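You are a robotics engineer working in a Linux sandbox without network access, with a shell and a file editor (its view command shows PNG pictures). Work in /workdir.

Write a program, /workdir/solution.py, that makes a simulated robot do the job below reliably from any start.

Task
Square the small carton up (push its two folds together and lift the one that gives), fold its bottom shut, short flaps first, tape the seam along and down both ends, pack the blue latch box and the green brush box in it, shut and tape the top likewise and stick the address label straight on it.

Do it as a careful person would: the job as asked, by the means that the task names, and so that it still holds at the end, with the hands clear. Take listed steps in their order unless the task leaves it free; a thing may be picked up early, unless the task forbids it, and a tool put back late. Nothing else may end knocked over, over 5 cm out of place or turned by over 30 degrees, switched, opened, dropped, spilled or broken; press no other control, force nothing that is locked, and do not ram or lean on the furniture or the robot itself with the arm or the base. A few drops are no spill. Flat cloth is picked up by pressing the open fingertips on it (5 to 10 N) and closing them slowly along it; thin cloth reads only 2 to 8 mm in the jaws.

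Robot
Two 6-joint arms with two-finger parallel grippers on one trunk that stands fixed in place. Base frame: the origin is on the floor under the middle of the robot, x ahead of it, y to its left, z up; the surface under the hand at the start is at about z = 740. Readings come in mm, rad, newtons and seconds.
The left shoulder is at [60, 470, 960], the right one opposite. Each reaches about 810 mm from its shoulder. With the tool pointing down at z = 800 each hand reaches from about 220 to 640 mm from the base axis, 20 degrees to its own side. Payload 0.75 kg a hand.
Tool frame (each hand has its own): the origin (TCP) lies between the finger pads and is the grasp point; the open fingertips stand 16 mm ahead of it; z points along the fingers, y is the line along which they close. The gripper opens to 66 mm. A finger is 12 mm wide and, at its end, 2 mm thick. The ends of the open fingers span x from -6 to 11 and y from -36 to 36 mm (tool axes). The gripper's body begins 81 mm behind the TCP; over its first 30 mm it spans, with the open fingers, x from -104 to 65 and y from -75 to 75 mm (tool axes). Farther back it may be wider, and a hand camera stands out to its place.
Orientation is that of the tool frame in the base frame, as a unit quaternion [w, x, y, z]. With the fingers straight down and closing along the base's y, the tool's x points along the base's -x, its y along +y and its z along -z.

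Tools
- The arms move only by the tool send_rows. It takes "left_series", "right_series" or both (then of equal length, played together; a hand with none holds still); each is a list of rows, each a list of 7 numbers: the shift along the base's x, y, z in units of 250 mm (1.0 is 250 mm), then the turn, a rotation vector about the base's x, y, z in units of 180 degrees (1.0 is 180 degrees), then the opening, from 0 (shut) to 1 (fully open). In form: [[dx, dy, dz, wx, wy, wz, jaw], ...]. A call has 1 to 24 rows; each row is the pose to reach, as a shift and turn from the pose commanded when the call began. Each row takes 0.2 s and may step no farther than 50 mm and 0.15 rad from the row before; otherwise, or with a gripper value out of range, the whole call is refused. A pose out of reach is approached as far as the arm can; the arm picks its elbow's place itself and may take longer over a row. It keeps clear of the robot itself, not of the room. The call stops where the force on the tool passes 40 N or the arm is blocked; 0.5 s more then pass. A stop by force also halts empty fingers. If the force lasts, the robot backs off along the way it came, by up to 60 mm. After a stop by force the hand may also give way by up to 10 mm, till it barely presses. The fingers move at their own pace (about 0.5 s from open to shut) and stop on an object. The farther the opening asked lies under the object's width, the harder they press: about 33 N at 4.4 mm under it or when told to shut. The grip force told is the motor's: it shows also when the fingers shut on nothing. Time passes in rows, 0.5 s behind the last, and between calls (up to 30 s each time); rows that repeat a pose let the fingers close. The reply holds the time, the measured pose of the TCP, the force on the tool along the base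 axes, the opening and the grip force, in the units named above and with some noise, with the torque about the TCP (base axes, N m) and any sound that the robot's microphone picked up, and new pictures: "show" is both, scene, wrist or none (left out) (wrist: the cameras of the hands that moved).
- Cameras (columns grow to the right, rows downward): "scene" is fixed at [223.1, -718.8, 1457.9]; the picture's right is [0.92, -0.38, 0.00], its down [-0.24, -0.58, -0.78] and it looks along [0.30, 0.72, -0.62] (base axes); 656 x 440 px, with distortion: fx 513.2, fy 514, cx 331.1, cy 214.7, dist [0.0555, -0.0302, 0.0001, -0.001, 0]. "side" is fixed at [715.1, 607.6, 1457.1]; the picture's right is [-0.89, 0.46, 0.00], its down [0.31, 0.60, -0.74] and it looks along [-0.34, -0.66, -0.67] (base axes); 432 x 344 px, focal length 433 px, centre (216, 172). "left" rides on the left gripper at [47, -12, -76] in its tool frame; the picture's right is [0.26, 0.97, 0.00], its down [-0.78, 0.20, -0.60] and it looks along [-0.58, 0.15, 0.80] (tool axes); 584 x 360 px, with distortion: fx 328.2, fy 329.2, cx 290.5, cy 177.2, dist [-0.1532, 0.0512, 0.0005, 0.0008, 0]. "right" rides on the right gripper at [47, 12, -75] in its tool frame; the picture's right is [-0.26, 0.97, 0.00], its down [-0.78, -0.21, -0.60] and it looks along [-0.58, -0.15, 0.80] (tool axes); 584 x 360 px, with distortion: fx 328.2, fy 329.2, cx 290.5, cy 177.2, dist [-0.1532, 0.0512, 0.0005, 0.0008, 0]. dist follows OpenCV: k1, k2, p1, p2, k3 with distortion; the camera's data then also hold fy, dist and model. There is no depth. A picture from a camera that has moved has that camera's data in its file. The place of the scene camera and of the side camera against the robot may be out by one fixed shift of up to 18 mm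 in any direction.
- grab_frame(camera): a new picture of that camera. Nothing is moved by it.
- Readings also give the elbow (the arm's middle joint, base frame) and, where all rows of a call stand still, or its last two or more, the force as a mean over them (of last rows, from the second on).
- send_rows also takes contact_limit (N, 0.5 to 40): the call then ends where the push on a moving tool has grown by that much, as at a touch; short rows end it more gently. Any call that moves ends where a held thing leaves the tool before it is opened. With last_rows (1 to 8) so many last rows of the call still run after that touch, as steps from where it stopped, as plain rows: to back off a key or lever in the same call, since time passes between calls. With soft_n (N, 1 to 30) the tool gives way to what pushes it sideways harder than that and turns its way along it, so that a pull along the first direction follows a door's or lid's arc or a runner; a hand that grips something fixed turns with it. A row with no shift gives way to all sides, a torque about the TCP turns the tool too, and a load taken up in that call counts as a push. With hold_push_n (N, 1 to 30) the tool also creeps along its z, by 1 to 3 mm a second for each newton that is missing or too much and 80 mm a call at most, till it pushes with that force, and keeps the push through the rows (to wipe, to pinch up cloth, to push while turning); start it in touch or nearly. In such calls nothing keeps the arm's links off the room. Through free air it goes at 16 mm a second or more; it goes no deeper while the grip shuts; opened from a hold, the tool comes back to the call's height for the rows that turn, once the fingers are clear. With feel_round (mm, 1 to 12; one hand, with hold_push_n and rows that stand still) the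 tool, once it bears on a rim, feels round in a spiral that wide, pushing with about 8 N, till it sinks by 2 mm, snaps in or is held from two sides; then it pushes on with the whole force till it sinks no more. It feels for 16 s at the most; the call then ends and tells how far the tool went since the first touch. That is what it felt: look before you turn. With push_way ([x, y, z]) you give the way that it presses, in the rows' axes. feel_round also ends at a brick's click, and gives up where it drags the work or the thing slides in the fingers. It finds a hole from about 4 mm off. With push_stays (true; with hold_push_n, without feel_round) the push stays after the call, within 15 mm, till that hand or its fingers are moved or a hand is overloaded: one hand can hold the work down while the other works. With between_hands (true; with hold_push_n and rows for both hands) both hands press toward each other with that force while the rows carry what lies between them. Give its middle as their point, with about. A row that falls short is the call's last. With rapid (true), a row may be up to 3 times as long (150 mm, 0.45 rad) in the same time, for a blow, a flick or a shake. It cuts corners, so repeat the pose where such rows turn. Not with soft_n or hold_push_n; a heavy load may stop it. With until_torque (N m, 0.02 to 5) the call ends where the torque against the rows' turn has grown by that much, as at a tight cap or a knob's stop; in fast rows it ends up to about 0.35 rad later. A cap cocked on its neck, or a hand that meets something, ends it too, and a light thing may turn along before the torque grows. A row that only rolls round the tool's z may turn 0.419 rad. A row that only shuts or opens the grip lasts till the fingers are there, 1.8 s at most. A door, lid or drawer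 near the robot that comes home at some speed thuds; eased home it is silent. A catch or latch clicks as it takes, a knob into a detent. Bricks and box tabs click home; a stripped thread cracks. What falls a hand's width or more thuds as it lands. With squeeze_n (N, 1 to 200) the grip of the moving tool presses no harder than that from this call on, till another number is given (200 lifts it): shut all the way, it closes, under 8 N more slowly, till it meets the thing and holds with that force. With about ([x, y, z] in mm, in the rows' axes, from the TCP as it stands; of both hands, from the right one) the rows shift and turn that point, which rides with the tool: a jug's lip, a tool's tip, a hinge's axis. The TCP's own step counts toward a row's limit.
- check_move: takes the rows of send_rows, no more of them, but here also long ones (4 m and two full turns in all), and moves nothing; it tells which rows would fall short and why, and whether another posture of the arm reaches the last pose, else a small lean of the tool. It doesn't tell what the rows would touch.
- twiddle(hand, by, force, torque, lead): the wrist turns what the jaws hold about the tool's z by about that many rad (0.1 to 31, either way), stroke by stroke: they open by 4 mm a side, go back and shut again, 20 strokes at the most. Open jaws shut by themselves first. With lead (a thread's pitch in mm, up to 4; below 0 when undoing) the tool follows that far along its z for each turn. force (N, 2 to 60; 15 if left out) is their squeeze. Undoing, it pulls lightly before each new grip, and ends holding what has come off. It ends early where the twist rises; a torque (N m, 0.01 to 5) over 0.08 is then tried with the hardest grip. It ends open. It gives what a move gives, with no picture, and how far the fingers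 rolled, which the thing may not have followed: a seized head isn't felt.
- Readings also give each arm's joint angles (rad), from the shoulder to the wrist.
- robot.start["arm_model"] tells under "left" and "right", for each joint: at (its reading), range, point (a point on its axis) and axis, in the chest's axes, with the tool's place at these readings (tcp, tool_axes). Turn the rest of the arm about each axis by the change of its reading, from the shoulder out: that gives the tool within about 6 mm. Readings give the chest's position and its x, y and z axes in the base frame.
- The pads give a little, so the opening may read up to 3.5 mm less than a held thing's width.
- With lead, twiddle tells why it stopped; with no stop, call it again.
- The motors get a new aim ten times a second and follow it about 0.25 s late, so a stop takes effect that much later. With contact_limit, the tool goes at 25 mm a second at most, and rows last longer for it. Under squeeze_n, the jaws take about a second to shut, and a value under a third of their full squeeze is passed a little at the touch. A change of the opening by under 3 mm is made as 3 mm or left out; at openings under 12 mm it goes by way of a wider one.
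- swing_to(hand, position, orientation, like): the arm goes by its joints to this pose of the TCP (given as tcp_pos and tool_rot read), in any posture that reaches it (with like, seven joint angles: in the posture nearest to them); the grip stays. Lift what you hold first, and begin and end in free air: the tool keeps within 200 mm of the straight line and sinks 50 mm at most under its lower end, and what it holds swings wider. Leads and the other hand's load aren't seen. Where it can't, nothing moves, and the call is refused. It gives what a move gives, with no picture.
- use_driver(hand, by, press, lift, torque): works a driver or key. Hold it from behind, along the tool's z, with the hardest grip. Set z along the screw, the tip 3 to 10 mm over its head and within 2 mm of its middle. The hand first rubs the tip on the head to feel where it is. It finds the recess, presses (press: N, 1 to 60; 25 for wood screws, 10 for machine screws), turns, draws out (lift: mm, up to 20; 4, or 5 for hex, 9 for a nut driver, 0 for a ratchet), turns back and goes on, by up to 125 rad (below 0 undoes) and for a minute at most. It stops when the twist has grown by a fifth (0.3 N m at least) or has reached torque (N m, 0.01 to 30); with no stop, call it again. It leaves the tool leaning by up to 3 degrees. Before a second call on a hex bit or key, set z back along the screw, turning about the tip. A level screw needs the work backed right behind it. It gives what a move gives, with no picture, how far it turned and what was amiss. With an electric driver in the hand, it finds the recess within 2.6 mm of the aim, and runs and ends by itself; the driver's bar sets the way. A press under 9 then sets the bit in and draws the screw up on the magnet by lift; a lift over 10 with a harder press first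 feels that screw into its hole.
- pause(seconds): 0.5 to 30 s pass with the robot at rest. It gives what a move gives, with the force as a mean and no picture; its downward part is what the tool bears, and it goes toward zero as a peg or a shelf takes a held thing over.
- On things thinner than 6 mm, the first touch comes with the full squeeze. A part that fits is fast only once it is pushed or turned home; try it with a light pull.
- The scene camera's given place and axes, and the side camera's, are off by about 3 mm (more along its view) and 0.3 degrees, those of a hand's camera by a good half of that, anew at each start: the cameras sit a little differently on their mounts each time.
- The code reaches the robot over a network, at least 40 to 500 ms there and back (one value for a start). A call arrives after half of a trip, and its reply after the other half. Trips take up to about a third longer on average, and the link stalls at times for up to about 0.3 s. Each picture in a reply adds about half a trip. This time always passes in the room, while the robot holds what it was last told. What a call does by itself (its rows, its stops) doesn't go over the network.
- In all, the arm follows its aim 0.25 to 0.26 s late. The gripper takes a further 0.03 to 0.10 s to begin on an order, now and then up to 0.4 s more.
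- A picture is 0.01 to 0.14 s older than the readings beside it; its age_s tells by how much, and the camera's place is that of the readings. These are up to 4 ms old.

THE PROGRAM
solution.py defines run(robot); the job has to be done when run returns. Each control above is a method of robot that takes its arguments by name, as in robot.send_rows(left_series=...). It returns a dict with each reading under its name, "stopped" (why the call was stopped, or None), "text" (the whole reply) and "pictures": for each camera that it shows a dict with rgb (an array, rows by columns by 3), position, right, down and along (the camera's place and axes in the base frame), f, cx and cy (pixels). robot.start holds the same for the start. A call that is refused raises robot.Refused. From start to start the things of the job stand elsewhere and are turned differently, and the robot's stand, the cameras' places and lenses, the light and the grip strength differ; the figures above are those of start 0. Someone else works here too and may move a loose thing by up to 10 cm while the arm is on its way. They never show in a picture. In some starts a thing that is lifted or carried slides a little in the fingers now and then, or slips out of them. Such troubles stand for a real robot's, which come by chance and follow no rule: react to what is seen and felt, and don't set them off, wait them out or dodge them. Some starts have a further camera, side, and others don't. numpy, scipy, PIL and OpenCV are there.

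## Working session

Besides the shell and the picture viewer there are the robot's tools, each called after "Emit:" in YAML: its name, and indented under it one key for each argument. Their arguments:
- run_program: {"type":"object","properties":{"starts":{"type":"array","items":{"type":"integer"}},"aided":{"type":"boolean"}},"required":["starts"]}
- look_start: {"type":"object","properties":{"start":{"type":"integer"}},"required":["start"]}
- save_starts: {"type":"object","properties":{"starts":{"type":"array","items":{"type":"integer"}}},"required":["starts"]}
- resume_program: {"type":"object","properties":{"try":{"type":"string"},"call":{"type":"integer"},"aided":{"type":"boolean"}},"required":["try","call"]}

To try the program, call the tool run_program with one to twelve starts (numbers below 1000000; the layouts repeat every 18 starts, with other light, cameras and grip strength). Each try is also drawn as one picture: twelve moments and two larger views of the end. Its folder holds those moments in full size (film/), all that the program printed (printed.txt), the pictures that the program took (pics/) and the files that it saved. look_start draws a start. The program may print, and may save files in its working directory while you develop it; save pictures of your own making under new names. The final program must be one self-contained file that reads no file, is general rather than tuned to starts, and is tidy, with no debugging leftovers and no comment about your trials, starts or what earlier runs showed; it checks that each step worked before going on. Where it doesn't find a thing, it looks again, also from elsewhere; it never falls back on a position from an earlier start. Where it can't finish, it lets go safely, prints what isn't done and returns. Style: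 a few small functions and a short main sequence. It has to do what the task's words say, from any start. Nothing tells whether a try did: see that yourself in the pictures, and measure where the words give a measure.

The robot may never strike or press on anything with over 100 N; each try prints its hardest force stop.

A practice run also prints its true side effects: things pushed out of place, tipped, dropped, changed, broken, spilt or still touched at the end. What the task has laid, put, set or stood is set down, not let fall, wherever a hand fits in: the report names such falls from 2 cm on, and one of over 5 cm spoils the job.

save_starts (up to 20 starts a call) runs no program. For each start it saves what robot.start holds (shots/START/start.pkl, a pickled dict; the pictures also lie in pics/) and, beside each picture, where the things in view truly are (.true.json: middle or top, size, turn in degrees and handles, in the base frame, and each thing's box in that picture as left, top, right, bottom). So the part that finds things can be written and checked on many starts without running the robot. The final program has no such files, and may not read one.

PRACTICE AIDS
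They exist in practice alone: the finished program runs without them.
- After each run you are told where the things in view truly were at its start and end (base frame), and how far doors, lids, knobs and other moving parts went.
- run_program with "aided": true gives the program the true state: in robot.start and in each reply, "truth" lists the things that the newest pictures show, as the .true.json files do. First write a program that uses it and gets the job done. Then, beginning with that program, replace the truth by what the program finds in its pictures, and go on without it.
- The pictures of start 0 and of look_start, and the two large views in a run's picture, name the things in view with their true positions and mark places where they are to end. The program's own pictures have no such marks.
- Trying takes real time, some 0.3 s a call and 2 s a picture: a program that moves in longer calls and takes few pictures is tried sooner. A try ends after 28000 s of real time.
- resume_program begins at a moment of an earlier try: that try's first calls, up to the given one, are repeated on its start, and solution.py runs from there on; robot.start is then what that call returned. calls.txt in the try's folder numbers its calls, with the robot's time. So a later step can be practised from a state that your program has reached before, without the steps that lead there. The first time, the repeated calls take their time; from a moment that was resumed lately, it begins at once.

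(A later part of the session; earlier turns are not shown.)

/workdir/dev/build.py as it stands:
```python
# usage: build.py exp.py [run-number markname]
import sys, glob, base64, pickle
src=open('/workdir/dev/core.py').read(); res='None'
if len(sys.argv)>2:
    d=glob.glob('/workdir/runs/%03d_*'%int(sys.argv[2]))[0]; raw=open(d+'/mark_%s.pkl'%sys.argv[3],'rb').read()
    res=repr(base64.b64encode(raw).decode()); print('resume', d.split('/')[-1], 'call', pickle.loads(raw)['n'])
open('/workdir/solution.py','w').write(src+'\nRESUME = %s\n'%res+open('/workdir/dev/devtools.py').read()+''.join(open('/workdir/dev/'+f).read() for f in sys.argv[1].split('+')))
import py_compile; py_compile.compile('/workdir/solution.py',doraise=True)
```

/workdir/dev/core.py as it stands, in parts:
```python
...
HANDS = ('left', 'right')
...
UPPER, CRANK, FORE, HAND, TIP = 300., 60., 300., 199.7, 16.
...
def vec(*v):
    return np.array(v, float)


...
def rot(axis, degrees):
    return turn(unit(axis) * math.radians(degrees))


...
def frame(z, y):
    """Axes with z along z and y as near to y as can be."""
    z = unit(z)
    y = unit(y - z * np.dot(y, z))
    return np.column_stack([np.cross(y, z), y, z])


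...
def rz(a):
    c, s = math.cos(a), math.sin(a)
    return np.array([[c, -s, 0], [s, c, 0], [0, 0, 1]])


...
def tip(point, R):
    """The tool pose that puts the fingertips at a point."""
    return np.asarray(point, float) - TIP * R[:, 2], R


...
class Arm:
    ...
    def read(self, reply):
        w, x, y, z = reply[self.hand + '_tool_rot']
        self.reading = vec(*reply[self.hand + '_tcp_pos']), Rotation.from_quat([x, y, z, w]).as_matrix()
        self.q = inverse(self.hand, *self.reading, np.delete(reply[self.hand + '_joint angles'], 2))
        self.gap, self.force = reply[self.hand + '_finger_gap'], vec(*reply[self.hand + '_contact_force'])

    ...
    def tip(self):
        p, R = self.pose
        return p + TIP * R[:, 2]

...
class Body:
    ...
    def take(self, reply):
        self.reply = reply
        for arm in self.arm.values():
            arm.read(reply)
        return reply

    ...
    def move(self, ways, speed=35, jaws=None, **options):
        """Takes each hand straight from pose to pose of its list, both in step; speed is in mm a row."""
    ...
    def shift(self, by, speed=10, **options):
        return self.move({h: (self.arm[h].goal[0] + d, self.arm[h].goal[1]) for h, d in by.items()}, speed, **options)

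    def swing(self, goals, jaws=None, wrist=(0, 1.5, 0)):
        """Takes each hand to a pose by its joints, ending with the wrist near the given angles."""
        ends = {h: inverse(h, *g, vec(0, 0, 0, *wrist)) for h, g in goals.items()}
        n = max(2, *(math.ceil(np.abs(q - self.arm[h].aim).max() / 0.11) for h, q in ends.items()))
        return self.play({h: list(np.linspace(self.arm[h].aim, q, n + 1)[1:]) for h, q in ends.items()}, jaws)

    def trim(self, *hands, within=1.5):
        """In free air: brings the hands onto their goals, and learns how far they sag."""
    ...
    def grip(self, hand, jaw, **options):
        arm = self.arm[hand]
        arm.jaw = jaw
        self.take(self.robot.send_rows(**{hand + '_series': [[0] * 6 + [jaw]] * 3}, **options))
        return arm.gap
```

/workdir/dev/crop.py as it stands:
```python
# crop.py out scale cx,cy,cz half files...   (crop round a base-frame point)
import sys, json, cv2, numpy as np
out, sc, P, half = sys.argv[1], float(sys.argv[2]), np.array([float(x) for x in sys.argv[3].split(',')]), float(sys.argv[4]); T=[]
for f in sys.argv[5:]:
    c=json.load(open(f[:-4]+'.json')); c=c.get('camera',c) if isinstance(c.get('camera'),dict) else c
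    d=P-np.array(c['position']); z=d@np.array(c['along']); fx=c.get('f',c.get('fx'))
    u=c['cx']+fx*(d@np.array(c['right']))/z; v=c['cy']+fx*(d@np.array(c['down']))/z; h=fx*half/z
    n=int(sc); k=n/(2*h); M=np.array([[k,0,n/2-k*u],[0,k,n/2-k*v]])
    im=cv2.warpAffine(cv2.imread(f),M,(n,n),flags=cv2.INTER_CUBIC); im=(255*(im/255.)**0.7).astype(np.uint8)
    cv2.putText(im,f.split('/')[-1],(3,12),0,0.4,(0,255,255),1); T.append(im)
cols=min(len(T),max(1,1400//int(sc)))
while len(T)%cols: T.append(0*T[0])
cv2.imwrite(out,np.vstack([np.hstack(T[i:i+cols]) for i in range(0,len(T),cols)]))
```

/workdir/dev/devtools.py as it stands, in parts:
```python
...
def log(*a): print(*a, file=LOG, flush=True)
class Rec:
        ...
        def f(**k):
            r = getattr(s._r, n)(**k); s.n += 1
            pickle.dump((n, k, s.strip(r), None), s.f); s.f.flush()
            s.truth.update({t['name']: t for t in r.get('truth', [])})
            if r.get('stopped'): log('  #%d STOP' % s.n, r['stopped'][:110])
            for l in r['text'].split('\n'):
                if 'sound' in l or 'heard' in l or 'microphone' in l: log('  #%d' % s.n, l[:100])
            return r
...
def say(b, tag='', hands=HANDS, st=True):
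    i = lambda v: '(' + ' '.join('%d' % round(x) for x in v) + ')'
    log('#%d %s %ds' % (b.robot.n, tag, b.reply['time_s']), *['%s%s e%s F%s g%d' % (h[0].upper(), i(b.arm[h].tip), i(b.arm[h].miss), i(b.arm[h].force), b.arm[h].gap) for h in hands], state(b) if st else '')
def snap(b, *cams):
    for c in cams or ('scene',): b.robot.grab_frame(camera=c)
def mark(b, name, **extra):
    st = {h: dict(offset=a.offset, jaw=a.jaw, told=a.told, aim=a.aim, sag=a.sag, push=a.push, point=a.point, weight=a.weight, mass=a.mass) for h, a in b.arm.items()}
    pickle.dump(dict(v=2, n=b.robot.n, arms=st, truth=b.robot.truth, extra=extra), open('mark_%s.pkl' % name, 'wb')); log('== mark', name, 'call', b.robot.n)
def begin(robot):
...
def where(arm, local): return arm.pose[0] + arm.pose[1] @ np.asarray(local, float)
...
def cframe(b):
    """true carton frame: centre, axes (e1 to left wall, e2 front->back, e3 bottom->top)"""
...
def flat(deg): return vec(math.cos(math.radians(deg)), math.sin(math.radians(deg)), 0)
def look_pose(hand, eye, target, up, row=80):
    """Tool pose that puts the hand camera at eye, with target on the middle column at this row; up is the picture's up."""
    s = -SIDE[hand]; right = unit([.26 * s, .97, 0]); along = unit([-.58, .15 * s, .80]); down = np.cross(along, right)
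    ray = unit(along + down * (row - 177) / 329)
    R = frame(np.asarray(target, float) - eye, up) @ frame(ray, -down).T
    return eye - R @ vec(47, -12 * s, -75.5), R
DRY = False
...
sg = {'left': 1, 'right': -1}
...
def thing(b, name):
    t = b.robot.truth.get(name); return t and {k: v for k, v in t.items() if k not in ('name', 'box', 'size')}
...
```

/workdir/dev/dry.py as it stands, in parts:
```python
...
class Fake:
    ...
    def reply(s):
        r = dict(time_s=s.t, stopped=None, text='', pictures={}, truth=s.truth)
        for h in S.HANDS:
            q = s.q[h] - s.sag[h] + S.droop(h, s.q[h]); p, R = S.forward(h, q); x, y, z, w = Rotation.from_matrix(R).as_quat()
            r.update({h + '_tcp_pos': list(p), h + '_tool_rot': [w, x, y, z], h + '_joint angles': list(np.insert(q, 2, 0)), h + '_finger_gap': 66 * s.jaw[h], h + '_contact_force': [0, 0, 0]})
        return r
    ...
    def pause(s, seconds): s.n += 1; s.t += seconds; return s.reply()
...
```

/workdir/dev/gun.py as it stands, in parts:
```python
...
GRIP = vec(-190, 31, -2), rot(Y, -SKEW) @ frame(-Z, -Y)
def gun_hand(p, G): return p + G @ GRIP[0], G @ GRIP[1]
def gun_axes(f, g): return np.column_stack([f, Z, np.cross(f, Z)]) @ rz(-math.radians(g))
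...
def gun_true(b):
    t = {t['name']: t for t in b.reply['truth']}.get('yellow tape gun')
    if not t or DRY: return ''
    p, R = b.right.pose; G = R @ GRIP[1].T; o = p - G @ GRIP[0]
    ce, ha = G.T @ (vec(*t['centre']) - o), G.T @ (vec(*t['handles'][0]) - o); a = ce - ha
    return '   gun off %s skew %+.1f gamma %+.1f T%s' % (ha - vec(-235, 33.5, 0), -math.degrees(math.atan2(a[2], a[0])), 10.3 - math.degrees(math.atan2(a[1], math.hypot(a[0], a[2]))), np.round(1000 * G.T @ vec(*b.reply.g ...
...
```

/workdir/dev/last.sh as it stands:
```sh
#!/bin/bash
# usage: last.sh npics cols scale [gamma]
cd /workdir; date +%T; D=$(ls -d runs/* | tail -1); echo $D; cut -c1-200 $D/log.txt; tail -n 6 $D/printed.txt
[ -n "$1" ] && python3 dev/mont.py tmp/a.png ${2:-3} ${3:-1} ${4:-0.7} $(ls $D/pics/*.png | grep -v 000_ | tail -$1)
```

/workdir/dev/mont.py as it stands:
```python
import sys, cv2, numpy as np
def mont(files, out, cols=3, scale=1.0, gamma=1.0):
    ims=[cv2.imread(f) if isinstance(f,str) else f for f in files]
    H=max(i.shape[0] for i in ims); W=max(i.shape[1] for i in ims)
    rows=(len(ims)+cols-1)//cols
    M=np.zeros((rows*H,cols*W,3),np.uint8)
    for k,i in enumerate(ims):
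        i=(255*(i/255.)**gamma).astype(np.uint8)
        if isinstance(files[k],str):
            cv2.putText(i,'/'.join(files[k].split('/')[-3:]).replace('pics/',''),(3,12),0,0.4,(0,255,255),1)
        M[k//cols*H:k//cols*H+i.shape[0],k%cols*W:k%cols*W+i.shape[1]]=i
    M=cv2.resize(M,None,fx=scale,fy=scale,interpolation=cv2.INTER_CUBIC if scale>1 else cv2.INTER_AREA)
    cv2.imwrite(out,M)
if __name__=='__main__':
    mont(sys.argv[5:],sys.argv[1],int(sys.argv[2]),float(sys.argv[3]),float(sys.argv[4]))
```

View /workdir/tmp/a.png

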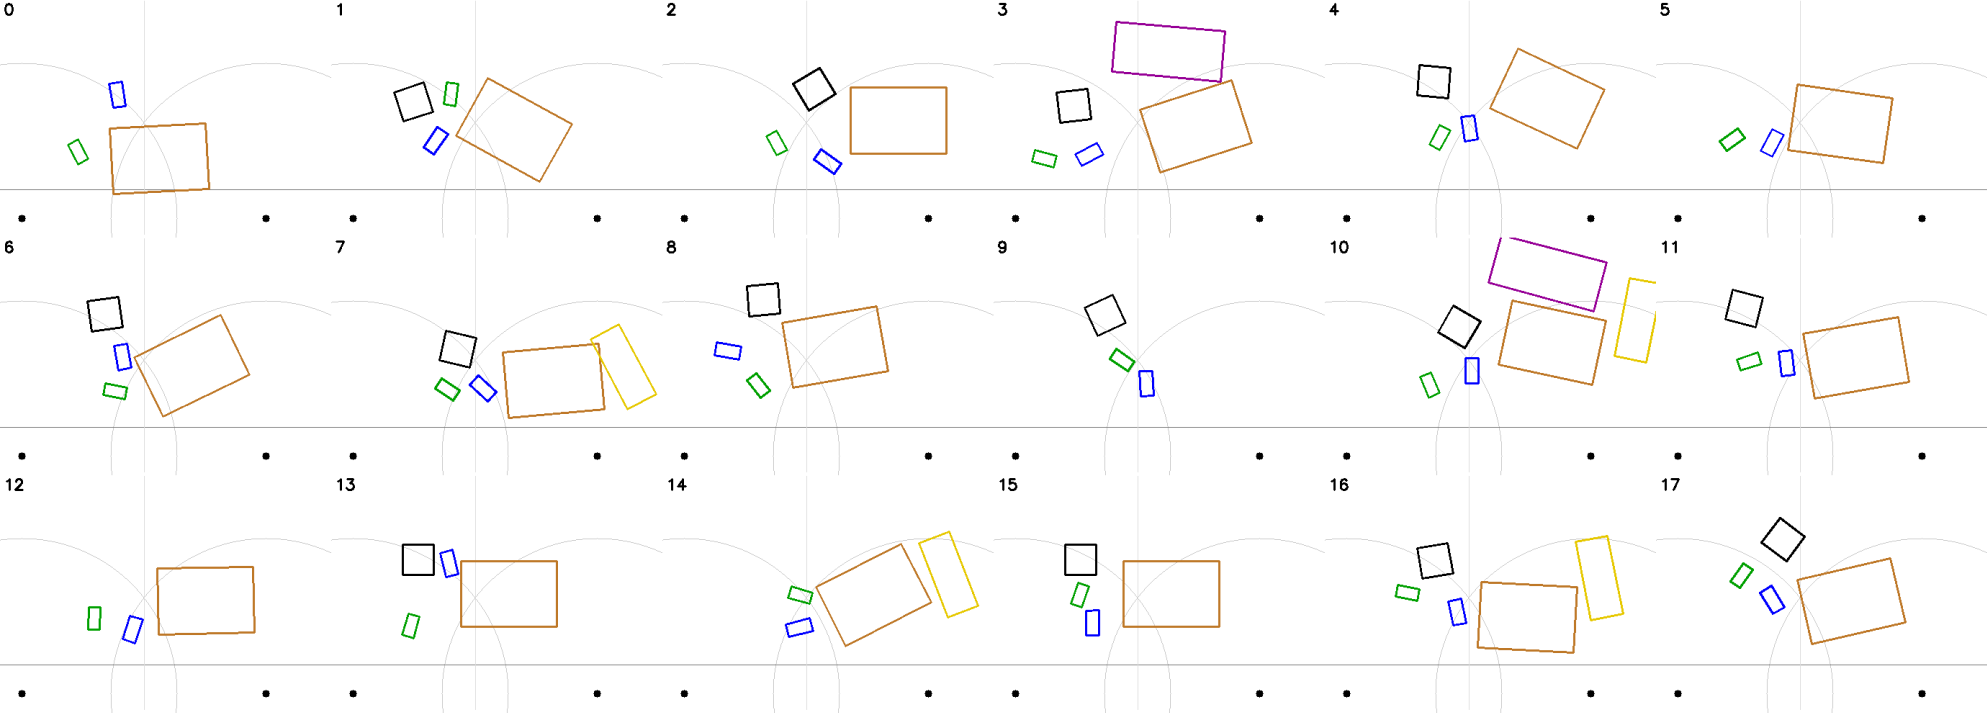

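```bash
cd /workdir; cat > dev/e19.py <<'EOF'
def put_gun(b, o, G, f):
    r = b.right; up = lambda z: gun_hand(o + z * Z, G)
    p = up(280)[0]; yaw = math.degrees(math.atan2(f[1], f[0]) - math.atan2(G[1, 1], G[0, 1])) % 360; G1 = G @ rot(Y, 45)
    to = gun_hand(vec(480, -190, 930), gun_axes(f, 88))
    b.move({'right': [gun_hand(where(r, r.point) + 100 * Z, gun_axes(f, 70)), to]}, 25); say(b, 'over', ['right'], 0); log(gun_true(b))
    b.move({'right': [(p + t * (to[0] - p) * vec(.7, .7, 1), rot(Z, yaw * t) @ G1 @ GRIP[1]) for t in (1, .75, .5, .25, 0)] + [up(170), up(40)]}, 20); b.trim('right'); say(b, 'above', ['right'], 0); snap(b, 'scene'); log(gun_true(b), thing(b, 'yellow tape gun'))
    r.weight = 0; b.move({'right': up(0)}, 5); say(b, 'down', ['right'], 0); log(gun_true(b), thing(b, 'yellow tape gun'))
    b.grip('right', 1); log(thing(b, 'yellow tape gun')); b.move({'right': up(110)}, 20); r.point = TIP * Z; snap(b, 'right'); log(thing(b, 'yellow tape gun'))
def clamp_pose(h, c, hd, roll, lean, out=0, low=22):
    d = flat(hd); R = rot(d, roll)
    n = flat(hd - 90); y = R @ n * sg[h]
    Rh = frame(-sg[h] * d, y)
    Rh = rot(R @ n, -sg[h] * lean) @ Rh
    if (Rh[2, 2] > 0): Rh = rot(R @ n, 2 * sg[h] * lean) @ Rh
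    return tip(c + sg[h] * (113.5 + out) * d - low * (R @ Z), Rh)
def run(robot):
    b = begin(robot); r, l = b.right, b.left
    c, hd = vec(367, -65, 866.3), 137; d = flat(hd); n = flat(hd - 90); f = -d
    G = rz(math.radians(10)); o = vec(459, -476, 769) - G @ vec(-141.5, 50.5, 0)
    b.shift({'left': 25 * Z}, 10, push={'left': 0 * Z}); b.shift({'left': 60 * Z + 130 * n + 30 * d}, 30, jaws={'left': 1})
    put_gun(b, o, G, f); mark(b, 'gunback')
    b.swing({'left': look_pose('left', c + 260 * d + 190 * Z + 40 * n, c + 113 * d + 20 * Z, Z)}); snap(b, 'left', 'scene')
    mark(b, 'looked')
EOF
python3 dev/build.py gun.py+e19.py 35 cut; python3 dev/dry.py v
```

```text
resume 035_start13 call 145
#146 {} l[ 41  32  70  46  62 -78]
#147 {} l[ 26  27  66  45  78 -84]
#148 {} r[ 25  -1  90  26  42 -33]
#149 {} r[15  4 76  0 94 50]
#150 {} r[ -3  -1  89   1  92 155]
#151 {'right jump': 1} r[-14  11 146 140  22  23]
#152 {} r[-14  11 146 140  22  23]
#153 {} r[-14  11 146 140  22  23]
#155 {'right body<760': 5} r[-14  22 146 151  29  10]
#156 {'right body<760': 1} r[-14  22 146 151  29  10]
#157 {} r[-14  -4 144  90  14  75]
#159 {} l[ 50   4 108 -54  45 -66]
#160 {} l[  69  -12  141 -134   18  -51]
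dry ok: 41 s, calls 162
```

```bash
cd /workdir; python3 - <<'EOF'
s=open('dev/e19.py').read()
i=s.index('def clamp_pose'); j=s.index('def run')
s=s[:i]+'''def clamp_pose(h, c, hd, roll, lean, out=0):
    d = flat(hd); s = sg[h]; R = rot(d, roll); k = math.radians(lean)
    return tip(c + s * (113.5 + out) * d, frame(-s * d * math.cos(k) - R @ Z * math.sin(k), R @ flat(hd + 90) * s))
def turn_over(b, c, hd, way=1):
    P = lambda dz, hd, roll, lean, out=0, dx=0: {h: clamp_pose(h, vec(c[0] + dx, c[1], 844 + dz), hd, way * roll, lean, out) for h in HANDS}
    W = lambda pts: {h: [P(*p)[h] for p in pts] for h in HANDS}
    press = lambda hd, f: {h: -sg[h] * f * flat(hd) for h in HANDS}
    b.swing(P(90, hd, 0, 50, 40), {h: 1 for h in HANDS}); b.move(P(0, hd, 0, 45, 18), 20); b.trim(*HANDS); say(b, 'ready')
    b.move(P(0, hd, 0, 45, 5), 4, push=press(hd, 9)); say(b, 'clamped'); snap(b, 'scene')
    b.move(P(25, hd, 0, 45, 5), 8); say(b, 'lifted')
    b.move(W([(48, 105, 0, 30, 4)]), 12, push=press(105, 9)); say(b, 'yawed')
    b.move(W([(48, 105, 45, 20, 3), (45, 105, 90, 0, 0)]), 14); say(b, 'half'); snap(b, 'scene')
    b.move(W([(35, 105, 135, -20, 2), (10, 105, 180, -30, 3)]), 14); say(b, 'rolled'); snap(b, 'scene')
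    b.move(W([(-10, hd, 180, -45, 4)]), 12, push=press(hd, 9)); say(b, 'yawed')
    b.move(W([(-30, hd, 180, -45, 4)]), 5); say(b, 'down')
    b.move(W([(-28, hd, 180, -45, 22)]), 6, push=press(hd, 0)); b.move(W([(130, hd, 180, -55, 50)]), 30); snap(b, 'scene', 'side'); say(b, 'clear')
'''+s[j:]+'''    turn_over(b, c, hd, 1); mark(b, 'upright')
'''
open('dev/e19.py','w').write(s)
EOF
python3 dev/build.py gun.py+e19.py 35 cut; python3 dev/dry.py v | tail -22; sed -i 's/turn_over(b, c, hd, 1)/turn_over(b, c, hd, -1)/' dev/e19.py;  python3 dev/build.py gun.py+e19.py 35 cut; python3 dev/dry.py v | tail -18
```

```text
resume 035_start13 call 145
#152 {} r[-14  11 146 140  22  23]
#153 {} r[-14  11 146 140  22  23]
#155 {'right body<760': 5} r[-14  22 146 151  29  10]
#156 {'right body<760': 1} r[-14  22 146 151  29  10]
#157 {} r[-14  -4 144  90  14  75]
#159 {} l[ 50   4 108 -54  45 -66]
#160 {} l[  69  -12  141 -134   18  -51]
#163 {} l[ 71  -4 129 -92  24 -81] r[  1  19 102  68  53  72]
#164 {} l[  73    5  114  -38   32 -119] r[ 21  45  47  40 102  68]
#165 {'left platform': 21} l[ 72  18 119 -85  23 -70] r[22 50 58 43 91 59]
#166 {'left platform': 11} r[22 50 58 43 92 59]
#167 {'left platform': 11} r[22 50 58 43 92 59]
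#168 {'left platform': 16} l[ 71  20 115 -83  23 -74] r[24 49 60 44 90 59]
#170 {} l[ 71  16 115 -72  23 -85] r[24 47 59 44 93 61]
#171 {'left jump': 20, 'left singular': 0, 'left q4': 59} l[  46   15  123 -233   32   36] r[ 17  24 108  71  69  52]
#172 {'left q4': 66} l[  43   33  127 -208   76   98] r[ 13  40 107  91  91 122]
#174 {'left q4': 50, 'right q6': 51, 'left q6': 32} l[  46   21  124 -224   36  206] r[ 17  29 109  74  67 226]
#176 {'left q4': 39, 'left q6': 27, 'right q6': 64, 'left jump': 8} l[ 71  21 115 -87  23 111] r[ 24  50  61  44  89 239]
#177 {'right q6': 63, 'left platform': 6} l[ 71  24 116 -96  23 120] r[ 24  52  61  44  88 237]
#178 {'right q6': 63, 'left platform': 11} l[ 73  22 120 -98  24 124] r[ 21  53  58  43  90 237]
#179 {'right q6': 78} l[ 73   1 108 -23  43  45] r[ 21  44  38  36 108 253]
dry ok: 78 s, calls 181
resume 035_start13 call 145
#157 {} r[-14  -4 144  90  14  75]
#159 {} l[ 50   4 108 -54  45 -66]
#160 {} l[  69  -12  141 -134   18  -51]
#163 {} l[ 71  -4 129 -92  24 -81] r[  1  19 102  68  53  72]
#164 {} l[  73    5  114  -38   32 -119] r[ 21  45  47  40 102  68]
#165 {'left platform': 21} l[ 72  18 119 -85  23 -70] r[22 50 58 43 91 59]
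#166 {'left platform': 11} r[22 50 58 43 92 59]
#167 {'left platform': 11} r[22 50 58 43 92 59]
#168 {'left platform': 16} l[ 71  20 115 -83  23 -74] r[24 49 60 44 90 59]
#170 {} l[ 71  16 115 -72  23 -85] r[24 47 59 44 93 61]
#171 {'left jump': 20, 'left singular': 0, 'left q4': 59} l[  46   15  123 -233   32   36] r[ 17  24 108  71  69  52]
#172 {'left q4': 48} l[  43   33  127 -208   76  -82] r[ 13  40 107  91  91 -58]
#174 {'left q4': 64} l[  46   21  124 -224   36 -154] r[  17   29  109   74   67 -134]
#176 {'left q4': 39, 'left jump': 8, 'left q6': 75} l[  71   21  115  -87   23 -249] r[  24   50   61   44   89 -121]
#177 {'left q6': 72, 'left platform': 6} l[  71   24  116  -96   23 -240] r[  24   52   61   44   88 -123]
#178 {'left q6': 64, 'left platform': 11} l[  73   22  120  -98   24 -236] r[  21   53   58   43   90 -123]
#179 {'left q6': 140} l[  73    1  108  -23   43 -315] r[  21   44   38   36  108 -107]
dry ok: 78 s, calls 181
```

```bash
cd /workdir; python3 - <<'EOF'
s=open('dev/e19.py').read()
s=s.replace("R @ flat(hd + 90) * s))","-R @ flat(hd + 90) * s))")
i=s.index("    b.swing(P(90"); j=s.index('def run')
s=s[:i]+'''    b.swing(P(90, hd, 0, 60, 30), {h: 1 for h in HANDS}); b.move(P(0, hd, 0, 55, 20), 20); b.trim(*HANDS); say(b, 'ready')
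    b.move(P(0, hd, 0, 55, 7), 4, push=press(hd, 9)); say(b, 'clamped'); snap(b, 'scene')
    b.move(P(25, hd, 0, 55, 7), 8); say(b, 'lifted')
    b.move(W([(80, 115, 0, 50, 6), (80, 95, 0, 45, 6)]), 12, push=press(95, 9)); say(b, 'yawed')
    b.move(W([(80, 95, 0, 15, 3), (80, 95, 90, 0, 0)]), 14); say(b, 'half'); snap(b, 'scene')
    b.move(W([(80, 95, 180, -15, 2), (70, 95, 180, -45, 4)]), 14); say(b, 'rolled'); snap(b, 'scene')
    b.move(W([(60, 115, 180, -55, 4), (0, hd, 180, -55, 4)]), 12, push=press(hd, 9)); say(b, 'yawed')
    b.move(W([(-30, hd, 180, -55, 4)]), 5); say(b, 'down')
    b.move(W([(-28, hd, 180, -55, 22)]), 6, push=press(hd, 0)); b.move(W([(130, hd, 180, -60, 30)]), 30); snap(b, 'scene', 'side'); say(b, 'clear')
'''+s[j:]
s=s.replace("hd, -1); mark","hd, 1); mark")
open('dev/e19.py','w').write(s)
EOF
python3 dev/build.py gun.py+e19.py 35 cut; python3 dev/dry.py v | tail -20
```

```text
resume 035_start13 call 145
#156 {'right body<760': 1} r[-14  22 146 151  29  10]
#157 {} r[-14  -4 144  90  14  75]
#159 {} l[ 50   4 108 -54  45 -66]
#160 {} l[  69  -12  141 -134   18  -51]
#163 {} l[ 70  -4 128 -93  27 -19] r[ -1  13 112  69  43  10]
#164 {} l[ 70   3 115 -53  35  13] r[ 13  28  80  48  71 -55]
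#165 {} l[ 70   9 104 -18  42  40] r[  25   40   53   31   96 -111]
#166 {} l[ 70  18 112 -42  24  66] r[  24   46   62   35   85 -118]
#167 {} r[  24   46   62   35   86 -118]
#168 {} r[  24   45   62   35   86 -118]
#169 {} l[ 69  20 109 -40  24  63] r[  27   45   64   37   85 -118]
#171 {} l[ 69  17 108 -34  27  57] r[  27   43   62   37   87 -116]
#172 {'left jump': 2} l[ 42  13 107  60  37 -84] r[  22    8  115   59   55 -106]
#173 {} l[ 36  29 120 132  73 -69] r[ 13  29 122 100  86 -62]
#175 {} l[ 42  14 107  62  36  93] r[ 23   9 116  60  54  73]
#177 {'left jump': 1, 'left q6': 68} l[ 69  20 108 -40  24 242] r[27 44 64 37 84 62]
#178 {'left q6': 77, 'left platform': 22} l[ 69  24 109 -49  21 252] r[27 47 65 37 81 60]
#179 {'left q6': 82, 'left platform': 14} l[ 70  22 114 -52  21 257] r[24 48 62 35 83 60]
#180 {'left q6': 70} l[ 70   6 100 -15  49 217] r[ 25  39  46  32 103  73]
dry ok: 90 s, calls 182
```

```bash
cd /workdir; python3 - <<'EOF'
s=open('dev/e19.py').read()
i=s.index("    b.move(W([(60, 115"); j=s.index('def run')
s=s[:i]+'''    b.move(W([(-15, 95, 180, -50, 4)]), 14); b.move(W([(-30, 95, 180, -50, 4)]), 5); say(b, 'down')
    b.move(W([(-28, 95, 180, -50, 22)]), 6, push=press(95, 0)); b.move(W([(130, 95, 180, -60, 30)]), 30); snap(b, 'scene', 'side'); say(b, 'clear')
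'''+s[j:]
open('dev/e19.py','w').write(s)
EOF
python3 dev/build.py gun.py+e19.py 35 cut; python3 dev/dry.py v | tail -7
```

```text
resume 035_start13 call 145
#173 {} l[ 36  29 120 132  73 -69] r[ 13  29 122 100  86 -62]
#175 {} l[ 42  14 107  62  36  93] r[ 23   9 116  60  54  73]
#177 {} l[ 44  24 108  68  30  85] r[ 25  19 118  64  44  64]
#178 {} l[ 44  26 108  72  29  80] r[ 25  21 118  66  43  61]
#179 {} l[ 41  24 112  73  29  76] r[ 21  20 120  65  44  59]
#180 {} l[ 43   9  95  27  54 127] r[ 25   2 105  35  63  98]
dry ok: 88 s, calls 182
```

Emit:
resume_program:
  try: "035_start13"
  call: 145
  aided: true

```text
start 13: the program ran to its end; ended at 423 s after 34 calls; force stops 3, the hardest at 40 N; side effects: none; picture: runs/036_start13/film.png
truly, at the start (base frame, mm): small carton middle [445.0, -55.0, 742.0], turned -90.0 degrees; blue latch box middle [562.0, 100.0, 760.0], turned -76.0 degrees; small carton inside top [400.0, -55.0, 818.0], turned -90.0 degrees; green brush box middle [321.0, 248.0, 756.0], turned -106.0 degrees; address label middle [550.0, 220.0, 815.0], turned -90.0 degrees; label feeder middle [576.0, 220.0, 777.0], turned -90.0 degrees; small carton back bottom flap middle [356.0, -205.0, 751.0], turned to 0.0 degrees (shut 90.0, open 0.0); small carton front bottom flap middle [356.0, -55.0, 742.0], turned to 0.0 degrees (shut 90.0, open 0.0); small carton left bottom flap middle [360.0, -20.0, 748.0], turned to 0.0 degrees (shut 90.0, open 0.0); small carton left wall middle [445.0, -20.0, 748.0], turned to 2.0 degrees (shut 90.0, open 0.0); small carton back wall middle [445.0, -205.0, 751.0], turned to 178.0 degrees (shut 90.0, open 0.0); small carton left top flap middle [530.0, -20.0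, 748.0], turned to 0.0 degrees (shut 90.0, open 0.0); small carton back top flap middle [534.0, -205.0, 751.0], turned to 0.0 degrees (shut 90.0, open 0.0); small carton front top flap middle [534.0, -55.0, 742.0], turned to 0.0 degrees (shut 90.0, open 0.0)
truly, at the end (base frame, mm): small carton middle [377.0, 1.0, 866.0], turned 130.0 degrees; blue latch box middle [563.0, 113.0, 760.0], turned -89.0 degrees; small carton inside top [319.0, -49.0, 911.0], turned 130.0 degrees; green brush box middle [321.0, 248.0, 756.0], turned -106.0 degrees; address label middle [550.0, 220.0, 815.0], turned -90.0 degrees; small carton front bottom flap middle [348.0, -23.0, 917.0], turned to 90.5 degrees (shut 90.0, open 0.0); small carton left bottom flap middle [367.0, -106.0, 912.0], turned to 91.6 degrees (shut 90.0, open 0.0); small carton right bottom flap middle [272.0, 7.0, 911.0], turned to 93.8 degrees (shut 90.0, open 0.0); small carton left wall middle [392.0, -135.0, 866.0], turned to 91.2 degrees (shut 90.0, open 0.0); small carton right wall middle [247.0, 35.0, 866.0], turned to 91.2 degrees (shut 90.0, open 0.0); small carton back bottom flap middle [291.0, -76.0, 917.0], turned to 90.0 degrees (shut 90.0, open 0.0); small carton back wall middle [262.0, -101.0, 866.0], turned to 88.8 degrees (shut 90.0, open 0.0); small carton left top flap middle [392.0, -135.0, 782.0], turned to 0.7 degrees (shut 90.0, open 0.0); small carton front top flap middle [376.0, 0.0, 778.0], turned to 2.6 degrees (shut 90.0, open 0.0); small carton right top flap middle [248.0, 35.0, 782.0], turned to 1.2 degrees (shut 90.0, open 0.0); small carton back top flap middle [262.0, -101.0, 778.0], turned to -0.8 degrees (shut 90.0, open 0.0)
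truly, parts that move: small carton back bottom flap turns from 90 (shut) to 0 (open) degrees: 0 at the start, 0 to 90.3 on the way, 90 at the end; small carton front bottom flap turns from 90 (shut) to 0 (open) degrees: 0 at the start, 0 to 90.5 on the way, 90.5 at the end; small carton left bottom flap turns from 90 (shut) to 0 (open) degrees: 0 at the start, 0 to 95.2 on the way, 91.6 at the end; small carton left wall turns from 90 (shut) to 0 (open) degrees: 2 at the start, 2 to 91.3 on the way, 91.2 at the end; small carton back wall turns from 90 (shut) to 0 (open) degrees: 178 at the start, 88.7 to 178 on the way, 88.8 at the end; small carton left top flap turns from 90 (shut) to 0 (open) degrees: 0 at the start, 0 to 0.7 on the way, 0.7 at the end; small carton back top flap turns from 90 (shut) to 0 (open) degrees: 0 at the start, -9.4 to 4.7 on the way, -0.8 at the end; small carton front top flap turns from 90 (shut) to 0 (open) degrees: 0 at the start, -5 to 15.4 on the way, 2.6 at the end
```

```bash
cd /workdir; cut -c1-260 runs/036_start13/log.txt; ls runs/036_start13/pics/*.png; tail -5 runs/036_start13/printed.txt
```

```text
#148 over 340s R(507 -197 1111) e(0 0 1) F(0 0 -5) g21 
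   gun off [ 1.7 -2.4 -2.5] skew +1.1 gamma +2.4 T[ -86. -165.  -62.]
#152 above 356s R(425 -501 795) e(0 1 1) F(0 0 -6) g21 
   gun off [4.4 1.1 4.6] skew +4.5 gamma +0.1 T[-77. 136.  -0.] {'centre': [463.0, -473.0, 807.0], 'yaw': 10.0, 'tilt': 5, 'foot_top_z': [765.0, 848.0], 'handles': [[374.0, -506.0, 814.0]]}
#154 down 359s R(424 -501 753) e(-1 1 -2) F(-1 0 -4) g21 
   gun off [3.6 1.3 1.4] skew -0.3 gamma +0.5 T[ -22. -463.  151.] {'centre': [461.0, -474.0, 769.0], 'yaw': 9.0, 'tilt': 0, 'foot_top_z': [740.0, 798.0], 'handles': [[372.0, -506.0, 769.0]]}
{'centre': [461.0, -474.0, 769.0], 'yaw': 9.0, 'tilt': 0, 'foot_top_z': [740.0, 798.0], 'handles': [[372.0, -506.0, 769.0]]}
{'centre': [461.0, -474.0, 769.0], 'yaw': 9.0, 'tilt': 0, 'foot_top_z': [740.0, 798.0], 'handles': [[372.0, -506.0, 769.0]]}
== mark gunback call 157
== mark looked call 161
#165 ready 391s L(269 25 844) e(0 -1 0) F(0 -3 -1) g65 R(465 -156 843) e(0 0 0) F(0 0 0) g65 w91 b[92 94 90 90] t[1 0 1 1] c(369 -65 866) h-43 e1z0.00 e2z0.00 e3z-1.00
#166 clamped 393s L(281 17 844) e(2 0 0) F(-4 4 -2) g65 R(450 -142 840) e(-5 5 -4) F(7 -2 -2) g65 w91 b[92 94 90 90] t[1 0 1 1] c(366 -62 866) h-43 e1z0.00 e2z0.00 e3z-1.00
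#168 lifted 396s L(280 16 872) e(1 -1 3) F(-5 6 -1) g65 R(451 -142 868) e(-4 5 -1) F(12 0 0) g65 w91 b[92 94 90 90] t[1 0 1 1] c(366 -62 866) h-43 e1z0.00 e2z0.00 e3z-1.00
#169 yawed 400s L(352 50 926) e(-5 -4 2) F(-4 3 -3) g65 R(374 -177 926) e(-3 7 2) F(2 -1 -1) g65 w91 b[92 94 90 90] t[1 0 1 1] c(375 -57 866) h-60 e1z0.00 e2z0.00 e3z-1.00
#170 half 405s L(353 43 929) e(-4 -5 5) F(0 0 -1) g65 R(374 -173 923) e(-2 5 -1) F(0 0 -1) g65 w91 b[92 94 90 90] t[1 1 -5 5] c(323 -63 866) h-54 e1z0.00 e2z0.00 e3z-1.00
#172 rolled 411s L(353 46 920) e(-4 -5 6) F(0 2 0) g65 R(374 -175 917) e(-4 7 3) F(-2 -1 -1) g65 w91 b[91 94 90 90] t[1 1 -5 5] c(308 -62 866) h-50 e1z0.00 e2z0.00 e3z-1.00
  #174 STOP stopped in row 6 (right hand): the force on the tool passed its limit at 40 N (the readings are from after the
  #175 STOP stopped in row 12 (right hand): the force on the tool passed its limit at 40 N (the readings are from after th
#175 down 416s L(361 29 917) e(0 0 0) F(-1 1 3) g65 R(397 -160 914) e(0 0 0) F(-2 -2 5) g66 w91 b[94 94 90 90] t[1 1 15 -8] c(328 -43 864) h-51 e1z-0.00 e2z0.01 e3z-1.00
  #176 STOP stopped in row 11 (right hand): the force on the tool passed its limit at 40 N (the readings are from after th
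#179 clear 422s L(352 77 972) e(-2 -1 -2) F(-2 2 -2) g65 R(379 -209 970) e(-1 -1 -4) F(-3 -1 -2) g65 w91 b[92 94 90 90] t[1 1 3 -1] c(319 -50 866) h-49 e1z0.00 e2z0.00 e3z-1.00
== mark upright call 179
runs/036_start13/pics/193_side.png
runs/036_start13/pics/203_scene.png
runs/036_start13/pics/207_right.png
runs/036_start13/pics/210_left.png
runs/036_start13/pics/211_scene.png
runs/036_start13/pics/218_scene.png
runs/036_start13/pics/222_scene.png
runs/036_start13/pics/224_scene.png
runs/036_start13/pics/229_scene.png
runs/036_start13/pics/230_side.png
```

View /workdir/runs/036_start13/film.png

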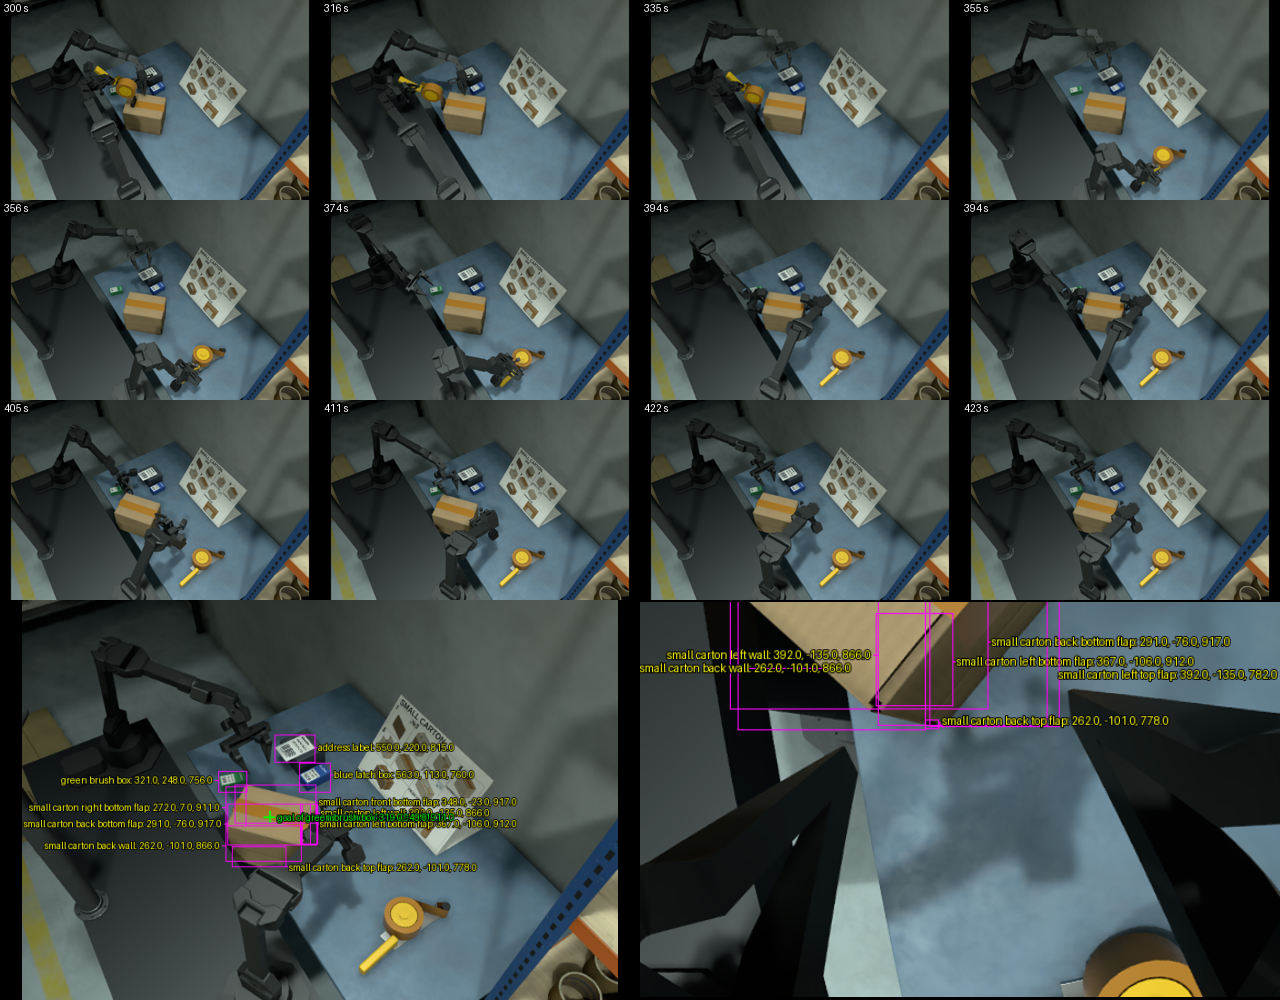

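```bash
cd /workdir; python3 dev/crop.py tmp/b.png 584 367,-65,860 220 runs/036_start13/pics/218_scene.png; python3 dev/mont.py tmp/a.png 2 1 0.7 runs/036_start13/pics/210_left.png tmp/b.png
```

```text
(no output)
```

View /workdir/tmp/a.png

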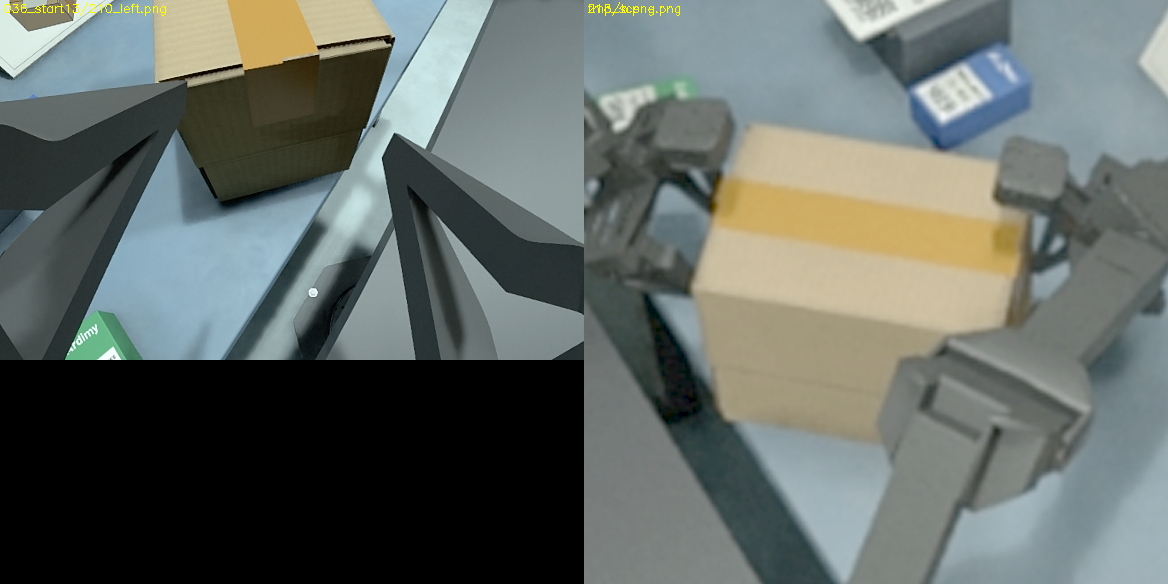

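```bash
cd /workdir; cat > dev/e20.py <<'EOF'
def clamp_pose(h, c, hd, roll, lean, out=0):
    d = flat(hd); s = sg[h]; R = rot(d, roll); k = math.radians(lean)
    return tip(c + s * (113.5 + out) * d, frame(-s * d * math.cos(k) - R @ Z * math.sin(k), -R @ flat(hd + 90) * s))
def run(robot):
    b = begin(robot); c, hd = vec(369, -65, 866.3), 137
    P = lambda dz, hd, roll, lean, out=0: {h: clamp_pose(h, vec(c[0], c[1], 844 + dz), hd, roll, lean, out) for h in HANDS}
    press = lambda hd, f: {h: -sg[h] * f * flat(hd) for h in HANDS}
    def tell(tag):
        cc, R = cframe(b) if not DRY else (c, np.eye(3))
        log('#%d' % b.robot.n, tag, '%.1fs' % b.reply['time_s'], 'cz %.1f' % cc[2], *['a%.1f z%.1f F%s' % ((b.arm[h].tip - cc) @ flat(hd), b.arm[h].tip[2] - cc[2], b.arm[h].force) for h in HANDS])
    b.swing(P(90, hd, 0, 60, 30), {h: 1 for h in HANDS}); b.move(P(0, hd, 0, 55, 20), 20); b.trim(*HANDS); tell('ready'); mark(b, 'ready')
    for lean, f in ((55, 12), (55, 20), (40, 12), (40, 20)):
        b.move(P(0, hd, 0, lean, 14), 8, push=press(hd, 0)); b.move(P(0, hd, 0, lean, 3), 4, push=press(hd, f)); tell('clamped %d %d' % (lean, f))
        b.move(P(14, hd, 0, lean, 3), 8); tell('lifted'); b.take(b.robot.pause(seconds=2)); tell('wait')
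        b.move(P(0, hd, 0, lean, 3), 8); tell('down')
EOF
python3 dev/build.py e20.py 36 looked; python3 dev/dry.py | tail -7
```

```text
resume 036_start13 call 161
#176 {'left platform': 2} l[  73   20  120 -103   26  128] r[  21   53   55   46   95 -121]
dry ok: 53 s, calls 185
```

Emit:
resume_program:
  try: "036_start13"
  call: 161
  aided: true

```text
start 13: the program ran to its end; ended at 433 s after 24 calls; force stops 0; side effects: spares carton right is still touched; spares carton left is still touched; picture: runs/037_start13/film.png
truly, at the start (base frame, mm): small carton middle [445.0, -55.0, 742.0], turned -90.0 degrees; blue latch box middle [562.0, 100.0, 760.0], turned -76.0 degrees; small carton inside top [400.0, -55.0, 818.0], turned -90.0 degrees; green brush box middle [321.0, 248.0, 756.0], turned -106.0 degrees; address label middle [550.0, 220.0, 815.0], turned -90.0 degrees; label feeder middle [576.0, 220.0, 777.0], turned -90.0 degrees; small carton back bottom flap middle [356.0, -205.0, 751.0], turned to 0.0 degrees (shut 90.0, open 0.0); small carton front bottom flap middle [356.0, -55.0, 742.0], turned to 0.0 degrees (shut 90.0, open 0.0); small carton left bottom flap middle [360.0, -20.0, 748.0], turned to 0.0 degrees (shut 90.0, open 0.0); small carton left wall middle [445.0, -20.0, 748.0], turned to 2.0 degrees (shut 90.0, open 0.0); small carton back wall middle [445.0, -205.0, 751.0], turned to 178.0 degrees (shut 90.0, open 0.0); small carton left top flap middle [530.0, -20.0, 748.0], turned to 0.0 degrees (shut 90.0, open 0.0); small carton back top flap middle [534.0, -205.0, 751.0], turned to 0.0 degrees (shut 90.0, open 0.0); small carton front top flap middle [534.0, -55.0, 742.0], turned to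 0.0 degrees (shut 90.0, open 0.0)
truly, at the end (base frame, mm): small carton middle [422.0, -9.0, 866.0], turned 136.0 degrees; blue latch box middle [563.0, 113.0, 760.0], turned -89.0 degrees; small carton inside top [369.0, -64.0, 911.0], turned 136.0 degrees; green brush box middle [321.0, 248.0, 756.0], turned -106.0 degrees; address label middle [550.0, 220.0, 815.0], turned -90.0 degrees; small carton left wall middle [450.0, -143.0, 866.0], turned to 91.3 degrees (shut 90.0, open 0.0); small carton right wall middle [290.0, 13.0, 866.0], turned to 91.3 degrees (shut 90.0, open 0.0); small carton right bottom flap middle [318.0, -13.0, 911.0], turned to 93.9 degrees (shut 90.0, open 0.0); small carton left bottom flap middle [422.0, -117.0, 913.0], turned to 90.7 degrees (shut 90.0, open 0.0); small carton left top flap middle [450.0, -143.0, 782.0], turned to 0.7 degrees (shut 90.0, open 0.0); small carton back bottom flap middle [345.0, -94.0, 917.0], turned to 89.9 degrees (shut 90.0, open 0.0); small carton front bottom flap middle [396.0, -36.0, 917.0], turned to 90.4 degrees (shut 90.0, open 0.0); small carton back wall middle [318.0, -122.0, 866.0], turned to 88.7 degrees (shut 90.0, open 0.0); small carton back top flap middle [318.0, -121.0, 778.0], turned to 1.0 degrees (shut 90.0, open 0.0); small carton front top flap middle [422.0, -9.0, 778.0], turned to 0.6 degrees (shut 90.0, open 0.0); yellow tape gun middle [461.0, -474.0, 769.0], turned 9.0 degrees
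truly, parts that move: small carton back bottom flap turns from 90 (shut) to 0 (open) degrees: 0 at the start, 0 to 90.1 on the way, 89.9 at the end; small carton front bottom flap turns from 90 (shut) to 0 (open) degrees: 0 at the start, 0 to 90.5 on the way, 90.4 at the end; small carton left bottom flap turns from 90 (shut) to 0 (open) degrees: 0 at the start, 0 to 92 on the way, 90.7 at the end; small carton left wall turns from 90 (shut) to 0 (open) degrees: 2 at the start, 2 to 91.3 on the way, 91.3 at the end; small carton back wall turns from 90 (shut) to 0 (open) degrees: 178 at the start, 88.7 to 178 on the way, 88.7 at the end; small carton left top flap turns from 90 (shut) to 0 (open) degrees: 0 at the start, 0 to 0.7 on the way, 0.7 at the end; small carton back top flap turns from 90 (shut) to 0 (open) degrees: 0 at the start, 0 to 1.1 on the way, 1 at the end; small carton front top flap turns from 90 (shut) to 0 (open) degrees: 0 at the start, 0 to 0.7 on the way, 0.6 at the end
```

```bash
cd /workdir; sh dev/last.sh
```

```text
22:05:39
runs/037_start13
#165 ready 391.5s cz 866.3 a134.0 z-22.8 F[-0.5  1.2 -1.8] a-133.2 z-22.9 F[0.2 0.6 0.8]
== mark ready call 165
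#167 clamped 55 12 395.0s cz 866.3 a116.3 z-22.5 F[-8.7 11.1 -0.9] a-116.1 z-25.3 F[ 5.2 -6.6 -1.6]
#168 lifted 396.7s cz 866.3 a116.3 z-7.8 F[-8.8  9.1 -0.9] a-116.3 z-11.4 F[14.  -4.2 -0.2]
#169 wait 399.6s cz 866.3 a116.5 z-7.4 F[-9.2  8.5 -0.4] a-116.1 z-11.4 F[13.3 -4.7 -0.3]
#170 down 401.6s cz 866.3 a116.1 z-20.3 F[-6.   8.8 -0.7] a-116.2 z-23.3 F[ 3.1 -9.1 -1. ]
#172 clamped 55 20 405.4s cz 866.3 a116.0 z-21.9 F[-14.3  15.4  -0.2] a-115.4 z-25.9 F[ 13.6 -13.3  -1.3]
#173 lifted 407.1s cz 866.3 a116.2 z-6.7 F[-13.   12.   -1.7] a-115.9 z-11.8 F[21.  -9.3 -1.1]
#174 wait 410.0s cz 866.3 a116.1 z-6.3 F[-13.5  11.1  -0.7] a-116.1 z-11.9 F[ 18.5 -10.1  -0.2]
#175 down 411.7s cz 866.3 a116.4 z-21.3 F[-14.   12.4  -1.2] a-115.5 z-23.7 F[  9.1 -13.8  -0.8]
#177 clamped 40 12 415.8s cz 866.3 a116.4 z-23.6 F[-9.1  9.8 -2.2] a-115.2 z-25.6 F[  1.7 -10.1  -2.1]
#178 lifted 417.6s cz 866.3 a116.2 z-7.1 F[-7.4  5.8 -0.8] a-115.5 z-12.3 F[13.7 -3.3 -1.3]
#179 wait 420.6s cz 866.3 a116.2 z-7.4 F[-7.8  6.8 -0.5] a-115.5 z-12.1 F[10.5 -6.2 -0.9]
#180 down 422.5s cz 866.3 a116.2 z-20.0 F[-9.4  7.9  0.2] a-115.4 z-24.7 F[ 7.3 -9.9 -0.8]
#182 clamped 40 20 426.1s cz 866.3 a116.2 z-20.8 F[-13.5  13.3  -0.6] a-115.1 z-26.3 F[ 14.8 -12.9  -1.4]
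#183 lifted 427.9s cz 866.3 a116.0 z-6.6 F[-13.2  12.4  -0.8] a-115.3 z-11.9 F[19.7 -9.5 -1. ]
#184 wait 431.0s cz 866.3 a116.0 z-6.1 F[-14.5  12.2   0.4] a-115.4 z-11.8 F[ 19.1 -11.7  -0.8]
#185 down 432.6s cz 866.3 a116.1 z-20.1 F[-12.6  13.7  -1. ] a-115.1 z-23.5 F[  7.7 -14.9  -0.9]
```

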